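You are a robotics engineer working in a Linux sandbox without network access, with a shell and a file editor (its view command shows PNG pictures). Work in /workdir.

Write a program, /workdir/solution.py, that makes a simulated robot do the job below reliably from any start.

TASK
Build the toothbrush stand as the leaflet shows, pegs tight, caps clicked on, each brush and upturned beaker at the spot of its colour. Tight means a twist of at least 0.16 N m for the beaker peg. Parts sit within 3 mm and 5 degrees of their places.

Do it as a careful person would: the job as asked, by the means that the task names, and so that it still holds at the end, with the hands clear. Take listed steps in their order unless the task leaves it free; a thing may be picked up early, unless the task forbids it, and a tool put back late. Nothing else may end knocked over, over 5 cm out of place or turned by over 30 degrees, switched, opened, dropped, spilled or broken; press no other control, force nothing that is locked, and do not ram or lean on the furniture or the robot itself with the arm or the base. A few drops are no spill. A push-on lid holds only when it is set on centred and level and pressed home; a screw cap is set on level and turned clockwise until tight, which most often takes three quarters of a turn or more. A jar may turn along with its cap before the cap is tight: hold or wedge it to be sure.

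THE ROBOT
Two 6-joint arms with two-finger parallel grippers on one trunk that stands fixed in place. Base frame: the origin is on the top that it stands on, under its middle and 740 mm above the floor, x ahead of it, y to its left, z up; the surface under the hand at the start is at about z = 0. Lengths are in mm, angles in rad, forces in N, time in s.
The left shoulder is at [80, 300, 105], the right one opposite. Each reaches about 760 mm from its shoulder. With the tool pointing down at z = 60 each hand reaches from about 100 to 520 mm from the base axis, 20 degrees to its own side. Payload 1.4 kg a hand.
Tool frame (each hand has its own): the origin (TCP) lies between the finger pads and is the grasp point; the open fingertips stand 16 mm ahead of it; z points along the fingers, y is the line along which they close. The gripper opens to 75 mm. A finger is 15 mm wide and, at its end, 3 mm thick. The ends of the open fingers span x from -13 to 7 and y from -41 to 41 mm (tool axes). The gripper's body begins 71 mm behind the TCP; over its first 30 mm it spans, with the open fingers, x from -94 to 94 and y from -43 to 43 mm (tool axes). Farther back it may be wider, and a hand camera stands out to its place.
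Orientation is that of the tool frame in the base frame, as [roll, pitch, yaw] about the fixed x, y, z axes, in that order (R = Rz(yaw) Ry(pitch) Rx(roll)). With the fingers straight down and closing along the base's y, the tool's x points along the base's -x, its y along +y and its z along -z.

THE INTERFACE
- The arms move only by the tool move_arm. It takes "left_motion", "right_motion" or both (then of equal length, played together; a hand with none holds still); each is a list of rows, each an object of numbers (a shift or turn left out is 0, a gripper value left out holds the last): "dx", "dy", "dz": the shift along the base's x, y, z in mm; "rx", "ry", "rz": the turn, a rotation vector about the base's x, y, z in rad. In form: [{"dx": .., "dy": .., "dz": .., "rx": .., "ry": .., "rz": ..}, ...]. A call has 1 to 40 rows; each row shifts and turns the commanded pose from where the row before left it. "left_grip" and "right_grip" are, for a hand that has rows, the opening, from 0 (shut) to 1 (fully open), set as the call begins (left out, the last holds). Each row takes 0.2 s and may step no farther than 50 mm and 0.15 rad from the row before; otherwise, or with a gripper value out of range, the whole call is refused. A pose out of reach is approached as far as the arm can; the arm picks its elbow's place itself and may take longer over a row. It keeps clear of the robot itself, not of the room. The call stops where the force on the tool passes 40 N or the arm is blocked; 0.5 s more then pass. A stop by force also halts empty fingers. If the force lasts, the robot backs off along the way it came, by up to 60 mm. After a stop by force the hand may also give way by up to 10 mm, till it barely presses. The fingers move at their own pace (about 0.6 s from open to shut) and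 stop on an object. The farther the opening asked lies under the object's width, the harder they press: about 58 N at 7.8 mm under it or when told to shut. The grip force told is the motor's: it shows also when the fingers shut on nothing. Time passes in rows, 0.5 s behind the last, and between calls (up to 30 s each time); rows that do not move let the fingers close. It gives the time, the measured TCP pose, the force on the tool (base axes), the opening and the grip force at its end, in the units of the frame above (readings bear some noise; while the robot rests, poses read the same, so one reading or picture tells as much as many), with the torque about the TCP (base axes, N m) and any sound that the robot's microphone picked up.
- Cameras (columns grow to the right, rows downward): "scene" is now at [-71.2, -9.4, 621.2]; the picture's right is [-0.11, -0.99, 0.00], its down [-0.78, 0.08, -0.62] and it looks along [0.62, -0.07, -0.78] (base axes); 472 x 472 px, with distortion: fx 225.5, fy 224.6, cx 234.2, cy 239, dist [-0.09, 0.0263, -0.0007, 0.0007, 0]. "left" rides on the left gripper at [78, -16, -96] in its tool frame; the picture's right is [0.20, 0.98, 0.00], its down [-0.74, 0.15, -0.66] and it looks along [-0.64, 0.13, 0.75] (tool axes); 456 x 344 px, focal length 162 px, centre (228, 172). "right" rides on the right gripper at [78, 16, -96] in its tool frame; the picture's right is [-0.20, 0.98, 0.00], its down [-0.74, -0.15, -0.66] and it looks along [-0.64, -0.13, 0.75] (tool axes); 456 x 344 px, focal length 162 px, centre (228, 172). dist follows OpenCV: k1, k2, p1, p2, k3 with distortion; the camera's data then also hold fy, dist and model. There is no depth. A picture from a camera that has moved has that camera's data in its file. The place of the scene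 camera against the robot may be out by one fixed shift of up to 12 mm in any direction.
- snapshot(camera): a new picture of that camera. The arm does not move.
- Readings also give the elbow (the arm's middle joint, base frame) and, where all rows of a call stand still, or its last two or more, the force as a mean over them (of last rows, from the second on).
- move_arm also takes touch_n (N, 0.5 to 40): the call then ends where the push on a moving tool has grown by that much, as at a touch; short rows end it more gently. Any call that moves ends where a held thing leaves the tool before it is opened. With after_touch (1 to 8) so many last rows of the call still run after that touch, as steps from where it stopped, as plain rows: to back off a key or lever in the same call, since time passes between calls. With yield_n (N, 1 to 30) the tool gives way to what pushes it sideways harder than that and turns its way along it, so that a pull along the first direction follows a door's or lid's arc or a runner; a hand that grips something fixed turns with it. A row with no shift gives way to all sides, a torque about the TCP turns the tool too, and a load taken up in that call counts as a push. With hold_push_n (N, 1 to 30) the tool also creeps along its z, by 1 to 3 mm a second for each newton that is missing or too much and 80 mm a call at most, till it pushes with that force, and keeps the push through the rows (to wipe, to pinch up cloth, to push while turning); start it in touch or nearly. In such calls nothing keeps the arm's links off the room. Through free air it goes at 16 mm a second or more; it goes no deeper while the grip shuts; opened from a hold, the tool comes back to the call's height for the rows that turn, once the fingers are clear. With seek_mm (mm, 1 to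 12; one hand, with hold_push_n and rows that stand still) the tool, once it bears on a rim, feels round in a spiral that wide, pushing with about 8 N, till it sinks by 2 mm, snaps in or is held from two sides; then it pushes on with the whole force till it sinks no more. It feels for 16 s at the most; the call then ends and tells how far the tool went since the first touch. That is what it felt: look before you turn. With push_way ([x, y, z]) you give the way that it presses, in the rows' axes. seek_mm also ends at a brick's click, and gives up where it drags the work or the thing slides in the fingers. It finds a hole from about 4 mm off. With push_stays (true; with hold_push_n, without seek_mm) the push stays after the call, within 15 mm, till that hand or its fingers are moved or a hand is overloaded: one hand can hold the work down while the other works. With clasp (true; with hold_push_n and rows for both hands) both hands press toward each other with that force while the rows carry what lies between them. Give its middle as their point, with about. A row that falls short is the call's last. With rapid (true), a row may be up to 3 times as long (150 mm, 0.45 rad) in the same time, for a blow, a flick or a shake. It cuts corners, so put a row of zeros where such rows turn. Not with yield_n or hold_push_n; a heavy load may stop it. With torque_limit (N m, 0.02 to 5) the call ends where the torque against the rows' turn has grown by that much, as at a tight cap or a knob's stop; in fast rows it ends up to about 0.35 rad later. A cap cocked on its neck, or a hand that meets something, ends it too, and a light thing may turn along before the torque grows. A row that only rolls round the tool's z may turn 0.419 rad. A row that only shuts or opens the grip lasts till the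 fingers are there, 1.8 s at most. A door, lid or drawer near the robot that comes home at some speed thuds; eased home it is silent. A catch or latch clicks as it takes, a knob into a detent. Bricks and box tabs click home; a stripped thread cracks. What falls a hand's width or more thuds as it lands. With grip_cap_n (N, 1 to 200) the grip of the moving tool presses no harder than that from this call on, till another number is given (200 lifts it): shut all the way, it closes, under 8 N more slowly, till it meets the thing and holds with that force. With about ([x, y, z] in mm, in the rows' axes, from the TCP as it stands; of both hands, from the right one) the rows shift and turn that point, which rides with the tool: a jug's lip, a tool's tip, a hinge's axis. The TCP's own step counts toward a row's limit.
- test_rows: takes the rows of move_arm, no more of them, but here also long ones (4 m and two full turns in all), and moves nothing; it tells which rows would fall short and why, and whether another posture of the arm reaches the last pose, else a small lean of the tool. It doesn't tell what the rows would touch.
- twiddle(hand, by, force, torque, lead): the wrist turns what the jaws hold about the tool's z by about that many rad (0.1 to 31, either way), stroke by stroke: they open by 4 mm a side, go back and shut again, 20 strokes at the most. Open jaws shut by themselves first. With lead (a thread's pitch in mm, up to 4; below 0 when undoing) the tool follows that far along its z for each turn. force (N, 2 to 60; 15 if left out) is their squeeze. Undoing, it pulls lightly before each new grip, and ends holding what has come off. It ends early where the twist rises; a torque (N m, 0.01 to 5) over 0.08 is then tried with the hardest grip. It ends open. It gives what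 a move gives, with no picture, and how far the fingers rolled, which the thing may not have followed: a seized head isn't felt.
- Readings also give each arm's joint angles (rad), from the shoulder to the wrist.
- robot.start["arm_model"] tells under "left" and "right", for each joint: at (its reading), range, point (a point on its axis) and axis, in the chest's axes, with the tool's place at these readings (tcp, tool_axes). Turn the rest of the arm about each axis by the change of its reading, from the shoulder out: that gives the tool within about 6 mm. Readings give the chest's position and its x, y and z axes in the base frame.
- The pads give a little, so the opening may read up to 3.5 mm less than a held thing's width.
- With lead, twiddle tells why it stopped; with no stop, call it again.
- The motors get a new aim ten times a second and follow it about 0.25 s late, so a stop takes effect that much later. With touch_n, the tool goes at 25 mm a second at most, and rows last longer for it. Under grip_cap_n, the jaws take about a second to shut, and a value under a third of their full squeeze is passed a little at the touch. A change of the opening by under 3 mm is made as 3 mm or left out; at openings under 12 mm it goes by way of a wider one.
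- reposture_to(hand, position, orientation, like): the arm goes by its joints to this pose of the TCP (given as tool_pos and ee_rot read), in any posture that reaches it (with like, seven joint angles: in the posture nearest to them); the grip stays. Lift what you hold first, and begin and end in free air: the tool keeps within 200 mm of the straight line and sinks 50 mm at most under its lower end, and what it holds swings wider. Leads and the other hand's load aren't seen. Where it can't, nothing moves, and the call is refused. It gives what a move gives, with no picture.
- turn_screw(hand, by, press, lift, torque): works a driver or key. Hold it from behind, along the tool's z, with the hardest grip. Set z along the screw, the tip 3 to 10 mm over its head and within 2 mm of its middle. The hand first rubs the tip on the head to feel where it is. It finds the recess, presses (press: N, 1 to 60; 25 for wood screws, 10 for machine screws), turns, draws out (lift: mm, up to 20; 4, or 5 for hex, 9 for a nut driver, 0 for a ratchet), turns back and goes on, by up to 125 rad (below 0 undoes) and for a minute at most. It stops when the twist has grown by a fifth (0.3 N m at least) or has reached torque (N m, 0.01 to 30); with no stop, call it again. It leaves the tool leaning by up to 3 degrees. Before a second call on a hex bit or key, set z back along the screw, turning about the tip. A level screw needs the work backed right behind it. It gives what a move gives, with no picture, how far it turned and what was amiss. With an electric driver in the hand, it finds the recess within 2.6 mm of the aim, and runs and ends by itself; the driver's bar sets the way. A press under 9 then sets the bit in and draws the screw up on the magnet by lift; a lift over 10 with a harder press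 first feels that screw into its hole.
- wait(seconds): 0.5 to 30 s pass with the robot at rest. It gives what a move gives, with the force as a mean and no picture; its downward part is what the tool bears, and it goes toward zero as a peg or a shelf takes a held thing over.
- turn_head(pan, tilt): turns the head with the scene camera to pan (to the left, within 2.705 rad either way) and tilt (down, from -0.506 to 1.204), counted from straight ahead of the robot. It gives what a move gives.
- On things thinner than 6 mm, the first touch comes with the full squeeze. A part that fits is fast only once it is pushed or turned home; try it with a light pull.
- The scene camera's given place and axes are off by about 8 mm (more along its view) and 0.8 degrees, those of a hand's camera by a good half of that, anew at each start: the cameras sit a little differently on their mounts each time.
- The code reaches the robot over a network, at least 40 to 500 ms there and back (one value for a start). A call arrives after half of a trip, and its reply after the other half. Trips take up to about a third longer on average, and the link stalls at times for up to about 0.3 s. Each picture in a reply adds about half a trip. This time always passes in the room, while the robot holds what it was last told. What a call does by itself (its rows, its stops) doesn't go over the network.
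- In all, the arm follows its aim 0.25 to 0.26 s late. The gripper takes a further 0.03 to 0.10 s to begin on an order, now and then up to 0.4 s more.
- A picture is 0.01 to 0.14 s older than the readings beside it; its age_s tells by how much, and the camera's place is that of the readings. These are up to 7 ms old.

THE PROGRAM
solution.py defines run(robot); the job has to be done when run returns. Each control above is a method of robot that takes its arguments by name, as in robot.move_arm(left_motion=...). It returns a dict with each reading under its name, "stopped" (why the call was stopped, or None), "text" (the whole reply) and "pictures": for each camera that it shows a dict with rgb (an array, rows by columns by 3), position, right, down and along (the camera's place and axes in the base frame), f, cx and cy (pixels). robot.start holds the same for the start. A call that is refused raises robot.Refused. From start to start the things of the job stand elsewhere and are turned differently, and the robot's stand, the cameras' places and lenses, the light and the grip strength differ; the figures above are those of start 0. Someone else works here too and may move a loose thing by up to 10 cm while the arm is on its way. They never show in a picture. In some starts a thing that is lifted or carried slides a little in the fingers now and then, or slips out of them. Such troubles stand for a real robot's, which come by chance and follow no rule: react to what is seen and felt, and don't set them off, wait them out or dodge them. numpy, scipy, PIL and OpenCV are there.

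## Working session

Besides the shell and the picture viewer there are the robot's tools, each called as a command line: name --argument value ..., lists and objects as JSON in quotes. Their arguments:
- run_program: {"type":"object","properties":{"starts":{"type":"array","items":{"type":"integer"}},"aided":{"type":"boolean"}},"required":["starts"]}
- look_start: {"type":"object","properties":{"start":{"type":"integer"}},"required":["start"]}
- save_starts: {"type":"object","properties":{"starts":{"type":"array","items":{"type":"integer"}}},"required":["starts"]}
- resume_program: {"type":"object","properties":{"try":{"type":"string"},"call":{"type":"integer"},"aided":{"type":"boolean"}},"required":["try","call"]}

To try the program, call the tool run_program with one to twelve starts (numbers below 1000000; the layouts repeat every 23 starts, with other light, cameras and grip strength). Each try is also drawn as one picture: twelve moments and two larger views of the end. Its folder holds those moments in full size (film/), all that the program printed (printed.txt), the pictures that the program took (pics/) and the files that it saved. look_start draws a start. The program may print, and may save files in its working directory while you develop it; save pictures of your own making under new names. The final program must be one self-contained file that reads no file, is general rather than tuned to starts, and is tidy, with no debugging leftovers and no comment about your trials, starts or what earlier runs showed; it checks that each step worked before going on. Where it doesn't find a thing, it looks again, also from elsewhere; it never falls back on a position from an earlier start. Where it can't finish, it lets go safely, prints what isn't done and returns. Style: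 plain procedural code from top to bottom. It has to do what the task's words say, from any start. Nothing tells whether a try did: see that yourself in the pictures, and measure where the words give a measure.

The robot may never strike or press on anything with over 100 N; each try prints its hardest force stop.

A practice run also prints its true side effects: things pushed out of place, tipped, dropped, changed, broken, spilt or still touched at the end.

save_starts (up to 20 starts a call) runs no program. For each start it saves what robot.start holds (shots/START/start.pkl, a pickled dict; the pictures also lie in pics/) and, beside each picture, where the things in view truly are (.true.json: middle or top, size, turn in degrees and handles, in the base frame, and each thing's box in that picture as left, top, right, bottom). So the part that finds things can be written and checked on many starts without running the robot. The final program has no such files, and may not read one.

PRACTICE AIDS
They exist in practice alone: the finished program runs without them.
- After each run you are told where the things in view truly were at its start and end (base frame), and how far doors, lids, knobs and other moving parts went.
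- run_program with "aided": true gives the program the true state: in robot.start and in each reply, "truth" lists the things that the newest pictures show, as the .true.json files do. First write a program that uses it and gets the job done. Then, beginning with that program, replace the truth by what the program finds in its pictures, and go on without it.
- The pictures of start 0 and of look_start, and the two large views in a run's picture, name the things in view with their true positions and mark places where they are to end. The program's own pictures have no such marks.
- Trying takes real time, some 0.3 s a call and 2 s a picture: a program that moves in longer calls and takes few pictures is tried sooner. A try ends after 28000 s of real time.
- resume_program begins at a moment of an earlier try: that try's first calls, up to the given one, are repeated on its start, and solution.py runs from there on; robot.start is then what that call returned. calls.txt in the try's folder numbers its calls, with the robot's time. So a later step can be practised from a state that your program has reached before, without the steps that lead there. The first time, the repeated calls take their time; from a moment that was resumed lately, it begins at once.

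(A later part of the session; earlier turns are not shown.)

```bash
cd /workdir/dev; grep -n "^move brush yellow" -A92 /tmp/fake1/log.txt | tail -50 | grep -v "move_arm\|look" | cut -c1-150; grep -n "placed" -B6 fakebot.py | cut -c1-250; grep -h "^move brush\|^    held" /workdir/runs/029_start59/log.txt | awk '/^move brush/{p=1} p' | cut -c1-90 | head -40
```

```text
617-    held [ 0.94  -0.374  0.539 -0.067  0.003 -0.027] 10.486201372339004
618-          seen [ 1.2 -0.1 -0. ] [ 0.1  0.  -0.4 -3.4 -0.7  3.9] [0 0 0] t=753
620-    centre [ 1.3 -0.1 -0. ] [ 0.1  0.  -0.4 -3.3 -0.7 -0.1] [0 0 0] t=757
623-    held [ 0.837 -0.384  0.511 -0.07   0.004 -0.029] 10.486201372339004
624-          seen [ 1.2 -0.1 -0. ] [ 0.1  0.  -0.3 -3.3 -0.8  3.4] [0 0 0] t=757
626-    centre [ 1.3  0.1 -0. ] [-0.1  0.1 -0.2 -3.2 -0.1 -0. ] [0 0 0] t=760
629-    held [ 0.743 -0.397  0.48  -0.073  0.004 -0.03 ] 10.486201372339004
630-          seen [ 1.2 -0.1 -0. ] [ 0.1 -0.  -0.2 -3.4 -0.8  3.2] [0 0 0] t=760
632-    centre [ 1.3  0.1 -0. ] [-0.1  0.  -0.1 -3.2 -0.2  0. ] [0 0 0] t=764
635-    held [ 0.664 -0.406  0.452 -0.075  0.004 -0.031] 10.486201372339004
636-          seen [ 1.2 -0.1 -0. ] [ 0.1 -0.  -0.1 -3.6 -0.7  2.2] [0 0 0] t=764
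638-    centre [ 1.3  0.1 -0. ] [-0.1  0.  -0.  -3.4 -0.1  0.1] [0 0 0] t=767
641-    held [ 0.595 -0.414  0.43  -0.077  0.004 -0.031] 10.486201372339004
642-          seen [ 1.2 -0.1 -0. ] [ 0.1 -0.  -0.  -3.7 -0.7  2.2] [0 0 0] t=767
644-    centre [ 1.2 -0.   0. ] [ 0.  -0.   0.  -3.6 -0.5  0.1] [0 0 0] t=771
647-    held [ 0.537 -0.423  0.418 -0.079  0.005 -0.032] 10.486201372339004
648-          seen [ 1.2 -0.1  0. ] [ 0.1 -0.1  0.  -3.7 -0.8  2.3] [0 0 0] t=771
650-    centre [-2.7  5.9  0. ] [-6.1 -3.8  0.4  5.1 22.8  0.1] [0 0 0] t=774
653-    held [ 0.584 -0.43   0.423 -0.08   0.004 -0.033] 10.486201372339004
654-          seen [-2.7  5.8  0. ] [-6.  -3.8  0.3  5.  22.5  1.8] [0 0 0] t=774
659-#444    shifted brush [ 5.62  3.73  0.85  0.02 -0.04  0.  ]
661-placed brush yellow [-0.7 -0.   0.9] 0.016 yaw -0.03 q 0.99 t=780
663-== checkpoint 445 t=785 cpu=199
665-move brush dark right tilt 30 cost 7.8 [ 241. -160.   18.] t=785
62-        m=s.m;T=m.tool_now(a)
63-        if a.held and gap>a.gap+1:
64-            t=a.held;t.pose=T@t.pose;a.held=t.holder=None
65-            for n,P in s.places:
66-                E=inv(P)@t.pose
67-                if n==t.name and np.linalg.norm(E[:2,3])<15 and -30<E[2,3]<12:
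68:                    print('   [fake] placed',n,E[:3,3].round(1));t.pose=P@m.turn(2,np.arctan2(E[1,0],E[0,0]));break
move brush yellow right tilt 60 cost 8.6 [260. -36.  17.] t=974
    held [-1.37   0.366  1.178 -0.021 -0.     0.001] 10.8
    held [-1.441  0.374  1.182 -0.024 -0.    -0.001] 10.8
    held [-2.512 -0.354  4.504 -0.116  0.011 -0.055] 10.8
    held [-2.625 -0.294  3.929 -0.099  0.014 -0.045] 10.8
    held [-2.383 -0.28   3.831 -0.094  0.015 -0.041] 10.8
    held [-2.348 -0.286  3.96  -0.092  0.014 -0.04 ] 10.8
    held [-2.365 -0.308  4.008 -0.091  0.014 -0.039] 10.8
move brush dark right tilt 52 cost 9.4 [ 259. -108.   18.] t=1049
    held [ 1.45   0.259  0.233 -0.006  0.003  0.001] 11.0
    held [ 1.408  0.282  0.294 -0.007  0.002 -0.   ] 11.0
    held [ 1.228  0.193  1.697 -0.007 -0.    -0.001] 11.0
    held [ 1.075  0.188  1.696 -0.008 -0.002 -0.002] 11.0
    held [ 0.949  0.16   2.117 -0.008 -0.001 -0.002] 11.0
    held [-2.574 -0.195  2.626 -0.025  0.066 -0.006] 11.0
    held [-1.907 -0.227  3.694 -0.025  0.045 -0.009] 11.0
    held [-1.389 -0.213  4.195 -0.025  0.049 -0.01 ] 11.0
move brush pink right tilt 52 cost 9.6 [259. -72.  17.] t=1124
    held [ 1.923  0.261  0.135 -0.006  0.008 -0.002] 11.0
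    held [ 2.058  0.258  0.117 -0.008  0.008 -0.003] 11.0
    held [ 2.021  0.249  0.227 -0.007  0.007 -0.002] 11.0
    held [ 1.959  0.259  0.402 -0.007  0.011 -0.002] 11.0
    held [ 2.01   0.267  0.405 -0.008  0.012 -0.002] 11.0
    held [ 2.031  0.273  0.426 -0.007  0.012 -0.002] 11.0
    held [ 2.07   0.276  0.435 -0.007  0.012 -0.001] 11.0
move brush red right tilt 52 cost 9.0 [260.  -0.  17.] t=1195
    held [ 0.217  0.23   0.924 -0.005  0.002 -0.001] 11.0
    held [ 0.365  0.246  0.955 -0.007  0.001 -0.003] 11.0
    held [ 0.354  0.194  1.886 -0.009 -0.004 -0.005] 11.0
    held [ 0.315  0.163  2.182 -0.011 -0.004 -0.007] 11.0
    held [ 0.286  0.137  2.349 -0.013 -0.001 -0.007] 11.0
    held [ 0.294  0.145  2.353 -0.013 -0.001 -0.007] 11.0
    held [ 0.288  0.139  2.362 -0.014 -0.    -0.008] 11.0
    held [ 0.286  0.136  2.378 -0.015  0.001 -0.009] 11.0
move brush dark right tilt 60 cost 12.6 [ 260. -108.   17.] t=1294
    held [-4.314  0.239  2.731 -0.005  0.043  0.005] 10.8
    held [-3.933  0.247  2.668 -0.004  0.045  0.004] 10.8
move brush dark right tilt 52 cost 11.9 [ 259. -108.   17.] t=1347
    held [-1.181  0.185  1.658 -0.008 -0.005 -0.004] 11.0
    held [-1.008  0.161  2.115 -0.011 -0.005 -0.006] 11.0
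```

```bash
cd /workdir; python - <<'E'
import sys;sys.path.insert(0,'dev')
from ed import sub
sub('f_find','0.15 if thing.name == "brush" else 0.02), fixture)','0.15 if thing.handled and thing.name == "brush" else 0.01), fixture)')
E
python dev/build.py setbacks=15; rm -r v/src_bak8; cp -r src v/src_bak8; df -h /workdir | tail -1
```

```text
/dev/vda        252G  5.7G   76G   7% /
```

run_program --starts '[100,101,102,103,104,105,106,107,108,109]'

```text
start 100: the program ran to its end; ended at 1812 s after 752 calls; force stops 0; side effects: none; picture: runs/032_start100/film.png
truly, at the start (base frame, mm): drip dish middle [471.0, -77.0, 10.0], turned -62.0 degrees; brush bridge middle [356.0, -91.0, 6.0], turned -99.0 degrees; bamboo post middle [378.0, 243.0, 65.0], turned -90.0 degrees; bamboo post middle [378.0, 187.0, 65.0], turned -90.0 degrees; green beaker middle [285.0, -531.0, 43.0], turned -61.0 degrees; orange beaker middle [253.0, -393.0, 43.0], turned -165.0 degrees; red toothbrush middle [365.0, -355.0, 97.0], turned -90.0 degrees; yellow toothbrush middle [364.0, -435.0, 97.0], turned -94.0 degrees; pink toothbrush middle [365.0, -315.0, 97.0], turned -90.0 degrees; black toothbrush middle [365.0, -395.0, 97.0], turned -90.0 degrees; post cap middle [224.0, 188.0, 9.0], turned -108.0 degrees; beaker peg middle [209.0, 338.0, 16.0], turned 103.0 degrees; post cap middle [288.0, 160.0, 9.0], turned -174.0 degrees; beaker peg middle [441.0, 360.0, 16.0], turned -48.0 degrees; mouthwash bottle middle [703.0, 470.0, 107.0], turned -95.0 degrees; lid middle [703.0, 470.0, 202.0], turned -95.0 degrees
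truly, at the end (base frame, mm): drip dish middle [258.0, -61.0, 24.0], turned 90.0 degrees; brush bridge middle [258.0, -61.0, 106.0], turned -90.0 degrees; bamboo post middle [258.0, -146.0, 65.0], turned 180.0 degrees; bamboo post middle [258.0, 26.0, 65.0], turned -90.0 degrees; green beaker middle [258.0, 84.0, 76.0], turned 50.0 degrees; orange beaker middle [259.0, -206.0, 76.0], turned -136.0 degrees; red toothbrush middle [255.0, -6.0, 110.0], turned -93.0 degrees; yellow toothbrush middle [255.0, -42.0, 110.0], turned -91.0 degrees; pink toothbrush middle [253.0, -79.0, 110.0], turned -92.0 degrees; black toothbrush middle [254.0, -115.0, 110.0], turned -91.0 degrees; post cap middle [258.0, 26.0, 121.0], turned -153.0 degrees; post cap middle [258.0, -146.0, 121.0], turned 156.0 degrees
truly, parts that move: shower gel bottle flip lid turns from 0 (shut) to 150 (open) degrees: -0 at the start, -0 to -0 on the way, -0 at the end
22 cost 7.7 [267.  85.  33.] t=1007
placed beaker green [ 0.2 -0.3  0.3] 0.000 yaw -2.09 q 0.99 t=1072
move brush red right tilt 68 cost 10.0 [266.  -6.  18.] t=1081
placed brush red [-2.   0.5 -0.4] 0.002 yaw -0.03 q 0.95 t=1158
move brush yellow right tilt 68 cost 9.1 [266. -42.  18.] t=1164
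placed brush yellow [-2.5 -2.6 -0.7] 0.041 yaw -0.05 q 0.90 t=1246
placed brush yellow [-2.7 -2.3 -0.7] 0.038 yaw -0.03 q 0.93 t=1266
Setback: the brush does not sit right
move brush yellow right tilt 68 cost 11.5 [266. -42.  18.] t=1266
placed brush yellow [-1.9  0.  -0.4] 0.010 yaw -0.02 q 0.93 t=1337
move brush dark right tilt 30 cost 7.8 [ 266. -114.   18.] t=1344
Setback: the brush is not in its place
placed brush dark [ 2.2  2.  -0.2] 0.054 yaw -0.00 q 0.90 t=1454
placed brush dark [ 2.1  2.3 -0.2] 0.051 yaw -0.01 q 0.91 t=1473
Setback: the brush does not sit right
move brush dark right tilt 45 cost 10.7 [ 266. -114.   18.] t=1473
placed brush dark [-1.2 -0.4 -0.1] 0.003 yaw -0.02 q 0.91 t=1538
move brush pink right tilt 68 cost 12.8 [266. -78.  18.] t=1546
placed brush pink [-2.3 -0.5 -0.4] 0.006 yaw -0.05 q 0.82 t=1617
placed beaker green [ 0.  -0.4  0.6] 0.002 yaw -2.07 q 0.56 t=1649
placed beaker orange [ 1.8 -0.2  0.7] 0.003 yaw -1.33 q 1.00 t=1649
placed brush red [-2.  -2.1 -1.9] 0.055 yaw -0.33 q 0.96 t=1649
placed brush red [-1.9 -2.  -1.9] 0.057 yaw -0.34 q 0.92 t=1653
Setback: the brush does not sit right
move brush red left tilt 75 cost 21.1 [266.  -6.  18.] t=1653
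placed brush red [-0.3  0.5 -0.4] 0.006 yaw -0.05 q 0.95 t=1695
placed beaker green [ 0.5 -0.4  0.6] 0.005 yaw -2.07 q 0.89 t=1718
placed beaker orange [ 2.  -0.4  0.7] 0.004 yaw -1.30 q 0.97 t=1718
placed brush red [-0.1  0.8 -0.4] 0.009 yaw -0.04 q 1.00 t=1718
placed brush yellow [-1.7  2.3 -2.4] 0.047 yaw -0.32 q 0.97 t=1718
placed brush yellow [-2.1  2.2 -2.4] 0.045 yaw -0.33 q 0.96 t=1723
Setback: the brush does not sit right
move brush yellow right tilt 68 cost 15.5 [267. -42.  17.] t=1723
placed brush yellow [-0.2 -0.  -0.3] 0.015 yaw -0.06 q 0.96 t=1777
placed beaker green [ 0.2 -0.4  0.6] 0.006 yaw -2.04 q 0.96 t=1806
placed beaker orange [ 1.8 -0.4  0.7] 0.008 yaw -1.30 q 0.96 t=1806
placed brush red [ 0.2  0.7 -1.5] 0.008 yaw -0.07 q 0.96 t=1806
placed brush yellow [ 0.1 -0.4 -0.4] 0.011 yaw -0.08 q 0.78 t=1806
placed brush pink [-1.9 -1.1 -1.8] 0.004 yaw -0.02 q 0.77 t=1806
placed brush dark [-0.7 -0.6 -2.2] 0.006 yaw -0.02 q 0.78 t=1806
The stand is built.
END t=1812 cpu=222

start 101: the program ran to its end; ended at 163 s after 72 calls; force stops 0; side effects: none; picture: runs/032_start101/film.png
truly, at the start (base frame, mm): drip dish middle [367.0, 149.0, 10.0], turned -22.0 degrees; brush bridge middle [247.0, 7.0, 6.0], turned -171.0 degrees; bamboo post middle [510.0, 329.0, 65.0], turned -135.0 degrees; bamboo post middle [470.0, 289.0, 65.0], turned -135.0 degrees; green beaker middle [-112.0, 25.0, 43.0], turned 156.0 degrees; orange beaker middle [-67.0, 242.0, 43.0], turned -65.0 degrees; red toothbrush middle [78.0, -85.0, 97.0], turned -135.0 degrees; yellow toothbrush middle [21.0, -141.0, 97.0], turned -135.0 degrees; pink toothbrush middle [106.0, -57.0, 97.0], turned -135.0 degrees; black toothbrush middle [49.0, -113.0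, 97.0], turned -135.0 degrees; post cap middle [287.0, 467.0, 9.0], turned -41.0 degrees; beaker peg middle [323.0, 548.0, 16.0], turned -85.0 degrees; post cap middle [350.0, 455.0, 9.0], turned 167.0 degrees; beaker peg middle [565.0, 480.0, 16.0], turned 176.0 degrees; leaflet middle [475.0, -62.0, 133.0], turned -138.0 degrees; stand foot middle [211.0, 199.0, 16.0], turned -135.0 degrees
truly, at the end (base frame, mm): drip dish middle [367.0, 149.0, 10.0], turned -22.0 degrees; brush bridge middle [247.0, 7.0, 6.0], turned -171.0 degrees; bamboo post middle [510.0, 329.0, 65.0], turned -135.0 degrees; bamboo post middle [470.0, 289.0, 65.0], turned -135.0 degrees; green beaker middle [-112.0, 25.0, 43.0], turned 156.0 degrees; orange beaker middle [-67.0, 242.0, 43.0], turned -65.0 degrees; red toothbrush middle [78.0, -85.0, 97.0], turned -135.0 degrees; yellow toothbrush middle [21.0, -141.0, 97.0], turned -135.0 degrees; pink toothbrush middle [106.0, -57.0, 97.0], turned -135.0 degrees; black toothbrush middle [49.0, -113.0, 97.0], turned -135.0 degrees; post cap middle [287.0, 467.0, 9.0], turned -41.0 degrees; beaker peg middle [323.0, 548.0, 16.0], turned -85.0 degrees; post cap middle [350.0, 455.0, 9.0], turned 167.0 degrees; beaker peg middle [565.0, 480.0, 16.0], turned 176.0 degrees; shower gel bottle flip lid middle [150.0, -490.0, 180.0], turned to -0.0 degrees (shut 0.0, open 150.0); shower gel bottle middle [151.0, -490.0, 88.0], turned -130.0 degrees
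truly, parts that move: shower gel bottle flip lid turns from 0 (shut) to 150 (open) degrees: -0 at the start, -0 to -0 on the way, -0 at the end
back 536.3177376984639
moved foot [209. 203.  11.] [210. 205.  11.]
Giving up: could not find: post, post, cap, cap
Not done: wood post, wood post, red brush, yellow brush, pink brush, dark brush, wood bridge, white dish, green beaker, orange beaker, white peg, white peg, dark cap, dark cap
END t=163 cpu=58

start 102: the program ran to its end; ended at 1219 s after 572 calls; force stops 0; side effects: none; picture: runs/032_start102/film.png
truly, at the start (base frame, mm): drip dish middle [445.0, -20.0, 10.0], turned -15.0 degrees; brush bridge middle [411.0, -185.0, 6.0], turned -57.0 degrees; bamboo post middle [378.0, 193.0, 65.0], turned -90.0 degrees; bamboo post middle [378.0, 137.0, 65.0], turned -90.0 degrees; orange beaker middle [202.0, -404.0, 43.0], turned 148.0 degrees; red toothbrush middle [365.0, -405.0, 97.0], turned -90.0 degrees; yellow toothbrush middle [362.0, -488.0, 96.0], turned -76.0 degrees; pink toothbrush middle [365.0, -365.0, 97.0], turned -90.0 degrees; black toothbrush middle [365.0, -445.0, 97.0], turned -90.0 degrees; post cap middle [355.0, 48.0, 9.0], turned 99.0 degrees; beaker peg middle [357.0, 321.0, 16.0], turned 150.0 degrees; post cap middle [259.0, 126.0, 9.0], turned -150.0 degrees; beaker peg middle [336.0, 213.0, 16.0], turned 43.0 degrees; mouthwash bottle middle [703.0, 420.0, 107.0], turned -95.0 degrees; lid middle [703.0, 420.0, 202.0], turned -95.0 degrees; shower gel bottle flip lid middle [703.0, -640.0, 180.0], turned to -0.0 degrees (shut 0.0, open 150.0)
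truly, at the end (base frame, mm): drip dish middle [258.0, -110.0, 24.0], turned 90.0 degrees; brush bridge middle [258.0, -111.0, 106.0], turned 90.0 degrees; bamboo post middle [258.0, -196.0, 65.0], turned -90.0 degrees; bamboo post middle [258.0, -24.0, 65.0], turned -90.0 degrees; green beaker middle [258.0, 36.0, 76.0], turned -159.0 degrees; orange beaker middle [258.0, -255.0, 76.0], turned -82.0 degrees; red toothbrush middle [254.0, -57.0, 110.0], turned -91.0 degrees; yellow toothbrush middle [254.0, -91.0, 110.0], turned -90.0 degrees; pink toothbrush middle [253.0, -128.0, 110.0], turned -91.0 degrees; black toothbrush middle [254.0, -164.0, 110.0], turned -90.0 degrees; post cap middle [258.0, -24.0, 121.0], turned 165.0 degrees; post cap middle [258.0, -196.0, 121.0], turned 60.0 degrees; stand foot middle [258.0, -110.0, 16.0], turned -90.0 degrees
truly, parts that move: shower gel bottle flip lid turns from 0 (shut) to 150 (open) degrees: -0 at the start, -0 to -0 on the way, -0 at the end
back 538.1065186221583
move dish white right tilt 7 cost 7.5 [ 260. -107.   15.] t=57
placed dish white [ 0.1 -0.  -0.1] 0.007 yaw 0.00 q 0.95 t=98
move post wood left tilt 0 cost 5.6 [260. -21.   8.] t=98
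placed post wood [-0.   0.  -0.1] 0.004 yaw -0.01 q 0.94 t=138
move post wood left tilt 30 cost 6.0 [ 261. -193.    8.] t=138
placed post wood [ 0.3 -0.2  0. ] 0.006 yaw 0.00 q 0.96 t=184
move bridge wood right tilt 0 cost 6.7 [ 260. -107.  101.] t=184
placed bridge wood [ 0.1 -0.3 -0.3] 0.001 yaw -0.00 q 0.97 t=223
move cap dark right tilt 0 cost 7.4 [260. -21. 113.] t=223
clicked True -2.8
move cap dark right tilt 0 cost 7.5 [ 260. -193.  113.] t=283
clicked True -2.2
move peg white left tilt 68 cost 14.6 [150. -80.   0.] t=320
move peg white right tilt 0 cost 8.1 [ 261. -252.   20.] t=371
move peg white left tilt 68 cost 14.5 [ 450. -260.    0.] t=547
move peg white right tilt 0 cost 8.1 [260.  38.  20.] t=594
move beaker green right tilt 7 cost 7.2 [259.  39.  33.] t=762
placed beaker green [-0.   1.2  0.3] 0.008 yaw -0.52 q 0.93 t=830
move beaker orange right tilt 7 cost 7.3 [ 260. -252.   33.] t=837
placed beaker orange [ 0.4 -0.   0.4] 0.008 yaw -2.62 q 0.98 t=890
move brush yellow right tilt 52 cost 8.5 [260. -89.  18.] t=896
Setback: the brush lies elsewhere than thought
move brush yellow right tilt 45 cost 9.1 [260. -89.  18.] t=921
moved brush [258. -88. 107.] [257. -87. 107.]
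placed brush yellow [-0.4  0.6 -0.3] 0.004 yaw -0.03 q 0.88 t=983
move brush red right tilt 68 cost 11.6 [259. -53.  18.] t=988
placed brush red [-0.9 -0.2 -0.4] 0.006 yaw -0.05 q 0.89 t=1050
move brush dark right tilt 30 cost 7.7 [ 260. -161.   18.] t=1056
placed brush dark [-0.5  0.1 -0.1] 0.003 yaw -0.01 q 0.87 t=1116
move brush pink right tilt 68 cost 10.4 [ 260. -125.   18.] t=1122
placed brush pink [-1.7  0.4 -0.4] 0.008 yaw -0.03 q 0.90 t=1187
placed beaker green [0.2 1.  0.7] 0.004 yaw -0.53 q 0.86 t=1214
placed beaker orange [0.3 0.2 0.7] 0.008 yaw -2.59 q 0.98 t=1214
placed brush red [-0.4 -0.3 -1.7] 0.008 yaw -0.03 q 0.88 t=1214
placed brush yellow [-0.2  0.4 -1.9] 0.018 yaw -0.04 q 0.75 t=1214
placed brush pink [-1.7 -0.5 -0.5] 0.004 yaw -0.05 q 0.89 t=1214
placed brush dark [-0.  -0.2 -0.8] 0.011 yaw 0.02 q 0.93 t=1214
The stand is built.
END t=1219 cpu=170

start 103: the program ran to its end; ended at 704 s after 387 calls; force stops 0; side effects: none; picture: runs/032_start103/film.png
truly, at the start (base frame, mm): drip dish middle [435.0, 64.0, 10.0], turned -131.0 degrees; brush bridge middle [455.0, -232.0, 6.0], turned 118.0 degrees; bamboo post middle [378.0, 243.0, 65.0], turned -90.0 degrees; bamboo post middle [378.0, 187.0, 65.0], turned -90.0 degrees; green beaker middle [289.0, -519.0, 43.0], turned -87.0 degrees; orange beaker middle [195.0, -317.0, 43.0], turned 24.0 degrees; red toothbrush middle [365.0, -355.0, 97.0], turned -90.0 degrees; yellow toothbrush middle [362.0, -437.0, 97.0], turned -108.0 degrees; pink toothbrush middle [365.0, -315.0, 97.0], turned -90.0 degrees; black toothbrush middle [365.0, -395.0, 97.0], turned -90.0 degrees; post cap middle [164.0, 111.0, 9.0], turned 40.0 degrees; beaker peg middle [276.0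, 241.0, 16.0], turned 165.0 degrees; post cap middle [182.0, 217.0, 9.0], turned -112.0 degrees; beaker peg middle [196.0, 366.0, 16.0], turned 64.0 degrees; mouthwash bottle middle [703.0, 470.0, 107.0], turned -95.0 degrees; leaflet middle [634.0, -11.0, 133.0], turned -91.0 degrees
truly, at the end (base frame, mm): drip dish middle [258.0, -60.0, 24.0], turned 90.0 degrees; brush bridge middle [258.0, -60.0, 106.0], turned -90.0 degrees; bamboo post middle [258.0, -146.0, 65.0], turned 180.0 degrees; bamboo post middle [258.0, 26.0, 65.0], turned -88.0 degrees; green beaker middle [289.0, -519.0, 43.0], turned -87.0 degrees; orange beaker middle [195.0, -317.0, 43.0], turned 24.0 degrees; red toothbrush middle [365.0, -355.0, 97.0], turned -90.0 degrees; yellow toothbrush middle [362.0, -437.0, 97.0], turned -108.0 degrees; pink toothbrush middle [365.0, -315.0, 97.0], turned -90.0 degrees; black toothbrush middle [365.0, -395.0, 97.0], turned -90.0 degrees; post cap middle [258.0, -146.0, 121.0], turned -33.0 degrees; beaker peg middle [258.0, 85.0, 68.0], turned -121.0 degrees; post cap middle [258.0, 26.0, 121.0], turned 2.0 degrees; beaker peg middle [196.0, 366.0, 16.0], turned 64.0 degrees; lid middle [703.0, 470.0, 202.0], turned -95.0 degrees; mouthwash bottle middle [703.0, 470.0, 107.0], turned -95.0 degrees
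back 556.0097551012112
move dish white left tilt 0 cost 7.3 [255. -62.  14.] t=58
placed dish white [-0.2 -0.5  0.4] 0.006 yaw -3.14 q 0.96 t=107
move post wood left tilt 0 cost 5.7 [256.  23.   7.] t=107
placed post wood [-0.3  0.2  0. ] 0.009 yaw 0.01 q 0.93 t=161
move post wood left tilt 22 cost 5.9 [ 255. -148.    7.] t=161
placed post wood [-0.1 -0.  -0.1] 0.005 yaw -1.59 q 0.97 t=203
move bridge wood right tilt 0 cost 6.7 [256. -62. 101.] t=203
placed bridge wood [ 0.2  0.6 -0.5] 0.005 yaw -0.01 q 0.95 t=254
move cap dark right tilt 0 cost 7.4 [ 255. -148.  113.] t=254
clicked True -2.1
move cap dark left tilt 0 cost 7.4 [256.  23. 113.] t=301
clicked True -3.2
move peg white left tilt 68 cost 15.2 [390.  70.   0.] t=342
move peg white left tilt 0 cost 8.5 [256.  83.  20.] t=385
move cap dark right tilt 0 cost 7.6 [ 255. -148.  113.] t=547
clicked True -1.6
move cap dark left tilt 0 cost 7.9 [256.  24. 113.] t=579
clicked False -0.7
Setback: no way to take the peg to its place
Setback: no way to take the peg to its place
Setback: no way to take the peg to its place
Setback: no way to take the peg to its place
Setback: no way to take the peg to its place
Setback: no way to take the peg to its place
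Setback: no way to take the peg to its place
Setback: no way to take the peg to its place
Setback: no way to take the peg to its place
Setback: no way to take the peg to its place
Setback: no way to take the peg to its place
Setback: no way to take the peg to its place
Setback: no way to take the peg to its place
Setback: no way to take the peg to its place
Setback: no way to take the peg to its place
ABORT
END t=704 cpu=83

start 104: the program ran to its end; ended at 1211 s after 578 calls; force stops 0; side effects: none; picture: runs/032_start104/film.png
truly, at the start (base frame, mm): drip dish middle [146.0, 59.0, 10.0], turned 74.0 degrees; brush bridge middle [408.0, 19.0, 6.0], turned 129.0 degrees; bamboo post middle [378.0, 243.0, 65.0], turned -90.0 degrees; bamboo post middle [378.0, 187.0, 65.0], turned -90.0 degrees; green beaker middle [262.0, -456.0, 43.0], turned -160.0 degrees; orange beaker middle [269.0, -319.0, 43.0], turned 57.0 degrees; red toothbrush middle [365.0, -355.0, 97.0], turned -90.0 degrees; yellow toothbrush middle [365.0, -435.0, 97.0], turned -90.0 degrees; pink toothbrush middle [365.0, -315.0, 97.0], turned -90.0 degrees; black toothbrush middle [365.0, -395.0, 97.0], turned -90.0 degrees; post cap middle [246.0, 159.0, 9.0], turned -158.0 degrees; beaker peg middle [262.0, 337.0, 16.0], turned 60.0 degrees; post cap middle [139.0, 174.0, 9.0], turned -72.0 degrees; beaker peg middle [495.0, 300.0, 16.0], turned 130.0 degrees; mouthwash bottle middle [703.0, 470.0, 107.0], turned -95.0 degrees; lid middle [703.0, 470.0, 202.0], turned -95.0 degrees
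truly, at the end (base frame, mm): drip dish middle [257.0, -60.0, 24.0], turned 90.0 degrees; brush bridge middle [258.0, -60.0, 106.0], turned 90.0 degrees; bamboo post middle [258.0, -146.0, 65.0], turned -180.0 degrees; bamboo post middle [258.0, 26.0, 65.0], turned -90.0 degrees; green beaker middle [257.0, 85.0, 76.0], turned -25.0 degrees; orange beaker middle [257.0, -205.0, 76.0], turned 40.0 degrees; red toothbrush middle [253.0, -4.0, 110.0], turned -91.0 degrees; yellow toothbrush middle [254.0, -42.0, 110.0], turned -91.0 degrees; pink toothbrush middle [254.0, -77.0, 110.0], turned -91.0 degrees; black toothbrush middle [253.0, -114.0, 110.0], turned -91.0 degrees; post cap middle [258.0, -146.0, 121.0], turned -107.0 degrees; post cap middle [258.0, 26.0, 121.0], turned -107.0 degrees
truly, parts that move: shower gel bottle flip lid turns from 0 (shut) to 150 (open) degrees: -0 at the start, -0 to -0 on the way, -0 at the end
back 527.179791402662
move dish white right tilt -7 cost 7.1 [264. -53.  14.] t=62
placed dish white [ 0.6 -0.4  0.3] 0.003 yaw -3.14 q 0.97 t=104
move post wood left tilt 0 cost 5.7 [264.  33.   7.] t=104
placed post wood [ 0.2 -0.1  0.1] 0.001 yaw -0.01 q 0.89 t=145
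move post wood left tilt 22 cost 5.9 [ 265. -139.    7.] t=145
placed post wood [ 0.  -0.1 -0. ] 0.005 yaw -1.57 q 0.97 t=185
move bridge wood right tilt 0 cost 6.7 [264. -53. 101.] t=185
placed bridge wood [ 0.1 -1.2  0.7] 0.011 yaw 3.14 q 0.93 t=227
move cap dark left tilt 0 cost 7.4 [263.  33. 113.] t=227
clicked True -2.8
move cap dark right tilt 0 cost 7.7 [ 265. -139.  112.] t=271
clicked True -1.6
move peg white left tilt 60 cost 14.9 [150. -80.   0.] t=311
move peg white right tilt 0 cost 8.3 [ 265. -198.   20.] t=363
moved peg [150. -80.  48.] [149. -81.  47.]
Setback: the peg lies elsewhere than thought
move peg white right tilt 0 cost 8.3 [ 265. -198.   20.] t=381
move peg white left tilt 98 cost 21.3 [476. 109.  14.] t=543
move peg white left tilt 60 cost 14.8 [150. -80.   0.] t=590
move peg white left tilt 0 cost 8.4 [263.  92.  21.] t=630
move beaker orange right tilt 7 cost 7.7 [ 265. -198.   32.] t=788
placed beaker orange [ 0.  -0.3  0.5] 0.005 yaw 1.83 q 0.97 t=837
move beaker green right tilt 22 cost 7.9 [263.  92.  33.] t=844
placed beaker green [-0.2  0.3  0.4] 0.006 yaw -1.05 q 0.96 t=898
move brush red right tilt 68 cost 10.3 [264.   1.  18.] t=904
placed brush red [-1.3  0.8 -0.4] 0.007 yaw -0.03 q 0.99 t=969
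move brush yellow right tilt 68 cost 9.2 [264. -35.  18.] t=975
placed brush yellow [-0.8 -0.1 -0.6] 0.004 yaw -0.04 q 0.96 t=1039
move brush dark right tilt 30 cost 7.8 [ 264. -107.   17.] t=1044
placed brush dark [-1.7 -0.6 -0. ] 0.004 yaw -0.04 q 0.87 t=1102
move brush pink right tilt 68 cost 10.5 [264. -71.  17.] t=1108
placed brush pink [-0.8  1.  -0.5] 0.009 yaw 0.02 q 0.91 t=1180
placed beaker green [ 0.1 -0.1  0.5] 0.003 yaw -1.07 q 0.80 t=1206
placed beaker orange [0.2 0.1 0.8] 0.002 yaw 1.83 q 0.96 t=1206
placed brush red [-1.3  1.6 -2.1] 0.005 yaw -0.05 q 1.00 t=1206
placed brush yellow [-0.7  0.2 -2.2] 0.005 yaw -0.09 q 0.83 t=1206
placed brush pink [-0.3  0.6 -0.6] 0.012 yaw -0.02 q 0.90 t=1206
placed brush dark [-1.7 -0.  -1.9] 0.003 yaw -0.03 q 0.94 t=1206
The stand is built.
END t=1211 cpu=161

start 105: the program ran to its end; ended at 1473 s after 662 calls; force stops 0; side effects: none; picture: runs/032_start105/film.png
truly, at the start (base frame, mm): drip dish middle [35.0, 117.0, 10.0], turned 39.0 degrees; brush bridge middle [380.0, -121.0, 6.0], turned -74.0 degrees; bamboo post middle [378.0, 243.0, 65.0], turned -90.0 degrees; bamboo post middle [378.0, 187.0, 65.0], turned -90.0 degrees; green beaker middle [208.0, -315.0, 43.0], turned 106.0 degrees; orange beaker middle [295.0, -307.0, 43.0], turned -90.0 degrees; red toothbrush middle [365.0, -355.0, 97.0], turned -90.0 degrees; yellow toothbrush middle [365.0, -435.0, 97.0], turned -90.0 degrees; pink toothbrush middle [365.0, -315.0, 97.0], turned -90.0 degrees; black toothbrush middle [365.0, -395.0, 97.0], turned -90.0 degrees; post cap middle [368.0, 101.0, 9.0], turned 178.0 degrees; beaker peg middle [176.0, 242.0, 16.0], turned 137.0 degrees; post cap middle [270.0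, 176.0, 9.0], turned -121.0 degrees; beaker peg middle [482.0, 231.0, 16.0], turned -46.0 degrees; leaflet middle [591.0, -99.0, 133.0], turned -103.0 degrees; stand foot middle [258.0, -60.0, 16.0], turned -90.0 degrees
truly, at the end (base frame, mm): drip dish middle [258.0, -60.0, 24.0], turned 90.0 degrees; brush bridge middle [259.0, -60.0, 106.0], turned -90.0 degrees; bamboo post middle [259.0, -146.0, 65.0], turned -180.0 degrees; bamboo post middle [259.0, 26.0, 65.0], turned -90.0 degrees; green beaker middle [258.0, 84.0, 76.0], turned 104.0 degrees; orange beaker middle [259.0, -205.0, 76.0], turned -76.0 degrees; red toothbrush middle [256.0, -6.0, 110.0], turned -92.0 degrees; yellow toothbrush middle [254.0, -42.0, 110.0], turned -93.0 degrees; pink toothbrush middle [253.0, -77.0, 110.0], turned -92.0 degrees; black toothbrush middle [254.0, -115.0, 110.0], turned -90.0 degrees; post cap middle [259.0, 26.0, 121.0], turned 164.0 degrees; post cap middle [259.0, -146.0, 121.0], turned -156.0 degrees
truly, parts that move: shower gel bottle flip lid turns from 0 (shut) to 150 (open) degrees: -0 at the start, -0 to -0 on the way, -0 at the end
back 528.1051649254457
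move dish white left tilt 15 cost 8.7 [260. -53.  15.] t=70
placed dish white [ 0.6 -0.3 -0. ] 0.006 yaw 0.00 q 0.96 t=178
move post wood left tilt 0 cost 5.6 [260.  33.   8.] t=178
placed post wood [-0.1 -0.   0.3] 0.003 yaw 0.01 q 0.89 t=227
move post wood left tilt 22 cost 5.9 [ 261. -139.    7.] t=227
placed post wood [-0.1  0.3  0.2] 0.003 yaw -1.57 q 1.00 t=272
move bridge wood right tilt 0 cost 6.6 [260. -53. 101.] t=272
placed bridge wood [ 0.2 -0.1  0.1] 0.007 yaw 3.14 q 0.92 t=335
move cap dark left tilt 0 cost 7.4 [259.  33. 113.] t=335
clicked True -1.7
move cap dark right tilt 22 cost 7.9 [ 261. -139.  113.] t=384
clicked True -1.7
move peg white left tilt 68 cost 15.0 [150. -80.   0.] t=434
move peg white right tilt 0 cost 8.3 [ 261. -198.   20.] t=489
Setback: the peg slipped out of the fingers
move peg white right tilt 0 cost 11.2 [ 261. -198.   20.] t=534
move peg white left tilt -52 cost 15.1 [240. 190.   0.] t=709
moved peg [240. 189.  47.] [238. 187.  47.]
move peg white left tilt 0 cost 8.5 [259.  92.  21.] t=766
moved foot [260. -53.  12.] [261. -54.  11.]
move beaker green right tilt 22 cost 8.2 [259.  92.  33.] t=939
placed beaker green [ 0.  -0.4  0.3] 0.003 yaw 0.26 q 0.95 t=1000
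move beaker orange right tilt -30 cost 8.0 [ 262. -199.   33.] t=1009
placed beaker orange [-0.5  0.6 -0.1] 0.018 yaw -1.04 q 1.00 t=1068
move brush red right tilt 68 cost 10.2 [260.   0.  18.] t=1075
placed brush red [-1.4  1.  -0.4] 0.007 yaw -0.03 q 0.94 t=1149
move brush yellow right tilt 68 cost 9.3 [260. -35.  18.] t=1155
placed brush yellow [-2.  -0.1 -0.4] 0.002 yaw -0.07 q 0.92 t=1241
move brush dark right tilt 30 cost 7.7 [ 261. -107.   18.] t=1248
placed brush dark [-1.9 -1.2  0. ] 0.003 yaw -0.00 q 0.95 t=1317
move brush pink right tilt 75 cost 10.7 [261. -71.  17.] t=1324
placed brush pink [-2.3  1.4 -0.3] 0.014 yaw -0.03 q 0.85 t=1438
placed beaker green [ 0.2 -0.5  0.5] 0.002 yaw 0.27 q 0.91 t=1469
placed beaker orange [1.3 0.5 0.7] 0.006 yaw -1.03 q 0.96 t=1469
placed brush red [ 1.   0.9 -2. ] 0.005 yaw -0.05 q 0.89 t=1469
placed brush yellow [-1.1 -0.3 -1.9] 0.010 yaw -0.10 q 0.86 t=1469
placed brush pink [-2.1  1.2 -0.5] 0.010 yaw -0.05 q 0.89 t=1469
placed brush dark [-1.  -1.1 -0.5] 0.004 yaw -0.01 q 0.93 t=1469
The stand is built.
END t=1473 cpu=176

start 106: the program ran to its end; ended at 1320 s after 650 calls; force stops 0; side effects: none; picture: runs/032_start106/film.png
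truly, at the start (base frame, mm): drip dish middle [433.0, -20.0, 10.0], turned 96.0 degrees; brush bridge middle [435.0, -197.0, 6.0], turned 37.0 degrees; bamboo post middle [378.0, 193.0, 65.0], turned -90.0 degrees; bamboo post middle [378.0, 137.0, 65.0], turned -90.0 degrees; green beaker middle [232.0, -540.0, 43.0], turned -82.0 degrees; orange beaker middle [185.0, -387.0, 43.0], turned -138.0 degrees; red toothbrush middle [365.0, -405.0, 97.0], turned -90.0 degrees; yellow toothbrush middle [365.0, -485.0, 97.0], turned -90.0 degrees; pink toothbrush middle [365.0, -365.0, 97.0], turned -90.0 degrees; black toothbrush middle [365.0, -445.0, 97.0], turned -90.0 degrees; post cap middle [218.0, 103.0, 9.0], turned 0.0 degrees; beaker peg middle [263.0, 320.0, 16.0], turned -148.0 degrees; post cap middle [103.0, 118.0, 9.0], turned 29.0 degrees; beaker peg middle [502.0, 249.0, 16.0], turned 153.0 degrees; mouthwash bottle middle [703.0, 420.0, 107.0], turned -95.0 degrees; stand foot middle [258.0, -110.0, 16.0], turned -90.0 degrees
truly, at the end (base frame, mm): drip dish middle [257.0, -111.0, 24.0], turned 90.0 degrees; brush bridge middle [258.0, -111.0, 106.0], turned 90.0 degrees; bamboo post middle [258.0, -196.0, 65.0], turned -90.0 degrees; bamboo post middle [258.0, -25.0, 65.0], turned -89.0 degrees; green beaker middle [257.0, 35.0, 76.0], turned 143.0 degrees; orange beaker middle [259.0, -254.0, 76.0], turned 179.0 degrees; red toothbrush middle [254.0, -57.0, 110.0], turned -91.0 degrees; yellow toothbrush middle [252.0, -92.0, 110.0], turned -91.0 degrees; pink toothbrush middle [254.0, -128.0, 110.0], turned -89.0 degrees; black toothbrush middle [254.0, -165.0, 110.0], turned -93.0 degrees; post cap middle [258.0, -196.0, 121.0], turned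 -50.0 degrees; post cap middle [258.0, -25.0, 121.0], turned 75.0 degrees; stand foot middle [258.0, -111.0, 16.0], turned -90.0 degrees; lid middle [703.0, 420.0, 202.0], turned -95.0 degrees
truly, parts that move: shower gel bottle flip lid turns from 0 (shut) to 150 (open) degrees: -0 at the start, -0 to -0 on the way, -0 at the end
ed dish [424. -18.  10.] [374. -40.   9.]
Setback: the dish lies elsewhere than thought
move dish white left tilt 7 cost 7.5 [ 249. -108.   14.] t=70
placed dish white [-0.1 -0.9  0.1] 0.003 yaw -3.14 q 0.97 t=118
move post wood left tilt 0 cost 5.6 [249. -23.   8.] t=118
placed post wood [-0.4  0.2  0.4] 0.006 yaw -0.00 q 0.93 t=153
move post wood left tilt 30 cost 6.0 [ 249. -195.    7.] t=153
placed post wood [-0.2 -0.   0.4] 0.009 yaw -0.02 q 0.92 t=188
move bridge wood right tilt 0 cost 6.7 [ 249. -109.  100.] t=188
placed bridge wood [ 0.6  0.2 -0.5] 0.002 yaw 3.14 q 0.96 t=240
move cap dark right tilt 0 cost 7.4 [ 249. -195.  112.] t=240
clicked True -2.5
move cap dark left tilt 0 cost 7.4 [248. -23. 113.] t=277
clicked True -2.5
move peg white left tilt 98 cost 21.6 [393.  27.  14.] t=315
move peg white right tilt -45 cost 15.3 [210. 190.   0.] t=357
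move peg white left tilt 0 cost 8.6 [249.  37.  21.] t=395
move peg white left tilt 52 cost 14.4 [ 390. -230.    0.] t=566
move peg white right tilt 0 cost 8.1 [ 249. -254.   20.] t=614
move beaker green right tilt -15 cost 7.4 [249.  37.  33.] t=795
placed beaker green [-1.2  0.4 -0. ] 0.031 yaw 1.83 q 0.96 t=866
move beaker orange right tilt -22 cost 7.4 [ 249. -254.   32.] t=872
placed beaker orange [0.9 1.2 0.5] 0.008 yaw 1.83 q 0.98 t=937
move brush pink right tilt 68 cost 9.6 [ 249. -127.   18.] t=945
placed brush pink [-1.9  1.7 -0.3] 0.017 yaw -0.01 q 0.89 t=1009
move brush dark right tilt 68 cost 11.0 [ 249. -163.   18.] t=1016
placed brush dark [-2.4 -0.2 -0.3] 0.026 yaw -0.02 q 0.93 t=1089
placed brush dark [-2.9  1.  -0.4] 0.028 yaw -0.02 q 0.90 t=1109
Setback: the brush does not sit right
move brush red right tilt 30 cost 7.7 [249. -55.  18.] t=1109
placed brush red [-0.5 -0.4 -0.1] 0.007 yaw -0.03 q 0.97 t=1181
move brush yellow right tilt 68 cost 10.8 [249. -91.  18.] t=1187
placed brush yellow [-1.9  0.5 -0.3] 0.002 yaw 0.03 q 0.93 t=1248
move brush dark right tilt 68 cost 16.9 [ 249. -163.   18.] t=1255
placed brush dark [-0.6 -0.7 -0.3] 0.007 yaw -0.03 q 0.92 t=1286
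placed beaker green [0.  0.5 0.9] 0.007 yaw 1.82 q 0.84 t=1315
placed beaker orange [1.4 1.3 0.7] 0.005 yaw 1.84 q 0.99 t=1315
placed brush red [-0.3 -0.8 -1.5] 0.006 yaw -0.04 q 0.79 t=1315
placed brush yellow [-2.   0.3 -1.6] 0.005 yaw -0.05 q 0.76 t=1315
placed brush pink [-0.7  0.4 -2.5] 0.004 yaw 0.01 q 0.74 t=1315
placed brush dark [-0.3 -0.8 -0.3] 0.009 yaw -0.04 q 0.93 t=1315
The stand is built.
END t=1320 cpu=180

start 107: the program ran to its end; ended at 681 s after 270 calls; force stops 0; side effects: none; picture: runs/032_start107/film.png
truly, at the start (base frame, mm): drip dish middle [440.0, 222.0, 10.0], turned 122.0 degrees; brush bridge middle [253.0, 20.0, 6.0], turned -6.0 degrees; bamboo post middle [510.0, 329.0, 65.0], turned -135.0 degrees; bamboo post middle [470.0, 289.0, 65.0], turned -135.0 degrees; green beaker middle [-153.0, 21.0, 43.0], turned -87.0 degrees; orange beaker middle [-54.0, 103.0, 43.0], turned 30.0 degrees; red toothbrush middle [78.0, -85.0, 97.0], turned -135.0 degrees; yellow toothbrush middle [21.0, -141.0, 97.0], turned -135.0 degrees; pink toothbrush middle [106.0, -57.0, 97.0], turned -135.0 degrees; black toothbrush middle [49.0, -113.0, 97.0], turned -135.0 degrees; post cap middle [269.0, 397.0, 9.0], turned -65.0 degrees; beaker peg middle [360.0, 496.0, 16.0], turned 87.0 degrees; post cap middle [294.0, 433.0, 9.0], turned 34.0 degrees; beaker peg middle [597.0, 338.0, 16.0], turned -47.0 degrees; stand foot middle [211.0, 199.0, 16.0], turned -135.0 degrees; shower gel bottle middle [151.0, -490.0, 88.0], turned -130.0 degrees
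truly, at the end (base frame, mm): drip dish middle [211.0, 200.0, 24.0], turned -135.0 degrees; brush bridge middle [211.0, 199.0, 106.0], turned 45.0 degrees; bamboo post middle [150.0, 139.0, 65.0], turned -135.0 degrees; bamboo post middle [271.0, 260.0, 65.0], turned -45.0 degrees; green beaker middle [-153.0, 21.0, 43.0], turned -87.0 degrees; orange beaker middle [-54.0, 103.0, 43.0], turned 30.0 degrees; red toothbrush middle [78.0, -85.0, 97.0], turned -135.0 degrees; yellow toothbrush middle [21.0, -141.0, 97.0], turned -135.0 degrees; pink toothbrush middle [106.0, -57.0, 97.0], turned -135.0 degrees; black toothbrush middle [49.0, -113.0, 97.0], turned -135.0 degrees; post cap middle [271.0, 260.0, 121.0], turned -96.0 degrees; beaker peg middle [360.0, 496.0, 16.0], turned 87.0 degrees; post cap middle [150.0, 139.0, 121.0], turned -72.0 degrees; beaker peg middle [313.0, 302.0, 68.0], turned 105.0 degrees; stand foot middle [211.0, 199.0, 16.0], turned -135.0 degrees; shower gel bottle middle [151.0, -490.0, 88.0], turned -130.0 degrees
truly, parts that move: shower gel bottle flip lid turns from 0 (shut) to 150 (open) degrees: -0 at the start, -0 to -0 on the way, -0 at the end
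back 548.513098745108
move dish white left tilt -7 cost 7.4 [214. 197.  15.] t=77
placed dish white [ 0.1  0.4 -0.1] 0.005 yaw 0.00 q 0.97 t=131
move post wood left tilt 0 cost 5.8 [275. 258.   8.] t=131
placed post wood [ 0.  -0.1  0.2] 0.009 yaw 1.57 q 0.96 t=184
move post wood left tilt 15 cost 5.8 [153. 137.   7.] t=184
placed post wood [-0.1 -0.4  0.3] 0.004 yaw -0.01 q 0.97 t=234
move bridge wood left tilt 0 cost 6.6 [214. 197. 101.] t=234
placed bridge wood [ 0.4 -0.1 -0.1] 0.002 yaw 0.00 q 0.97 t=274
move cap dark left tilt 0 cost 7.4 [153. 137. 112.] t=274
clicked True -1.9
move cap dark left tilt 0 cost 7.3 [275. 258. 113.] t=332
clicked True -2.3
move peg white left tilt -52 cost 14.8 [240. 490.   0.] t=382
Setback: the peg is not where it was
move peg white left tilt -45 cost 14.7 [240. 400.   0.] t=407
move peg white left tilt 0 cost 8.1 [318. 300.  21.] t=468
Setback: no way to take the peg to its place
Setback: no way to take the peg to its place
Setback: no way to take the peg to its place
Setback: no way to take the peg to its place
Setback: no way to take the peg to its place
Setback: no way to take the peg to its place
Setback: no way to take the peg to its place
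Setback: no way to take the peg to its place
Setback: no way to take the peg to its place
Setback: no way to take the peg to its place
Setback: no way to take the peg to its place
Setback: no way to take the peg to its place
Setback: no way to take the peg to its place
Setback: no way to take the peg to its place
ABORT
END t=654 cpu=104

start 108: the program ran to its end; ended at 1339 s after 574 calls; force stops 0; side effects: none; picture: runs/032_start108/film.png
truly, at the start (base frame, mm): drip dish middle [125.0, -48.0, 10.0], turned -52.0 degrees; brush bridge middle [409.0, -111.0, 6.0], turned -66.0 degrees; bamboo post middle [378.0, 193.0, 65.0], turned -90.0 degrees; bamboo post middle [378.0, 137.0, 65.0], turned -90.0 degrees; green beaker middle [96.0, -540.0, 43.0], turned -87.0 degrees; orange beaker middle [221.0, -389.0, 43.0], turned -11.0 degrees; red toothbrush middle [365.0, -405.0, 97.0], turned -90.0 degrees; yellow toothbrush middle [365.0, -485.0, 97.0], turned -90.0 degrees; pink toothbrush middle [365.0, -365.0, 97.0], turned -90.0 degrees; black toothbrush middle [365.0, -445.0, 97.0], turned -90.0 degrees; post cap middle [436.0, 34.0, 9.0], turned -22.0 degrees; beaker peg middle [215.0, 277.0, 16.0], turned -52.0 degrees; post cap middle [141.0, 196.0, 9.0], turned -159.0 degrees; beaker peg middle [341.0, 366.0, 16.0], turned -83.0 degrees; mouthwash bottle middle [703.0, 420.0, 107.0], turned -95.0 degrees; leaflet middle [609.0, -62.0, 133.0], turned -91.0 degrees
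truly, at the end (base frame, mm): drip dish middle [258.0, -110.0, 24.0], turned 90.0 degrees; brush bridge middle [258.0, -110.0, 106.0], turned -90.0 degrees; bamboo post middle [258.0, -196.0, 65.0], turned -90.0 degrees; bamboo post middle [258.0, -24.0, 65.0], turned -90.0 degrees; green beaker middle [258.0, 35.0, 76.0], turned 76.0 degrees; orange beaker middle [259.0, -256.0, 76.0], turned -44.0 degrees; red toothbrush middle [253.0, -56.0, 110.0], turned -91.0 degrees; yellow toothbrush middle [254.0, -91.0, 110.0], turned -90.0 degrees; pink toothbrush middle [253.0, -128.0, 110.0], turned -91.0 degrees; black toothbrush middle [254.0, -164.0, 110.0], turned -91.0 degrees; post cap middle [258.0, -196.0, 121.0], turned 78.0 degrees; post cap middle [258.0, -24.0, 121.0], turned 40.0 degrees; stand foot middle [258.0, -110.0, 16.0], turned -90.0 degrees; lid middle [703.0, 420.0, 202.0], turned -95.0 degrees
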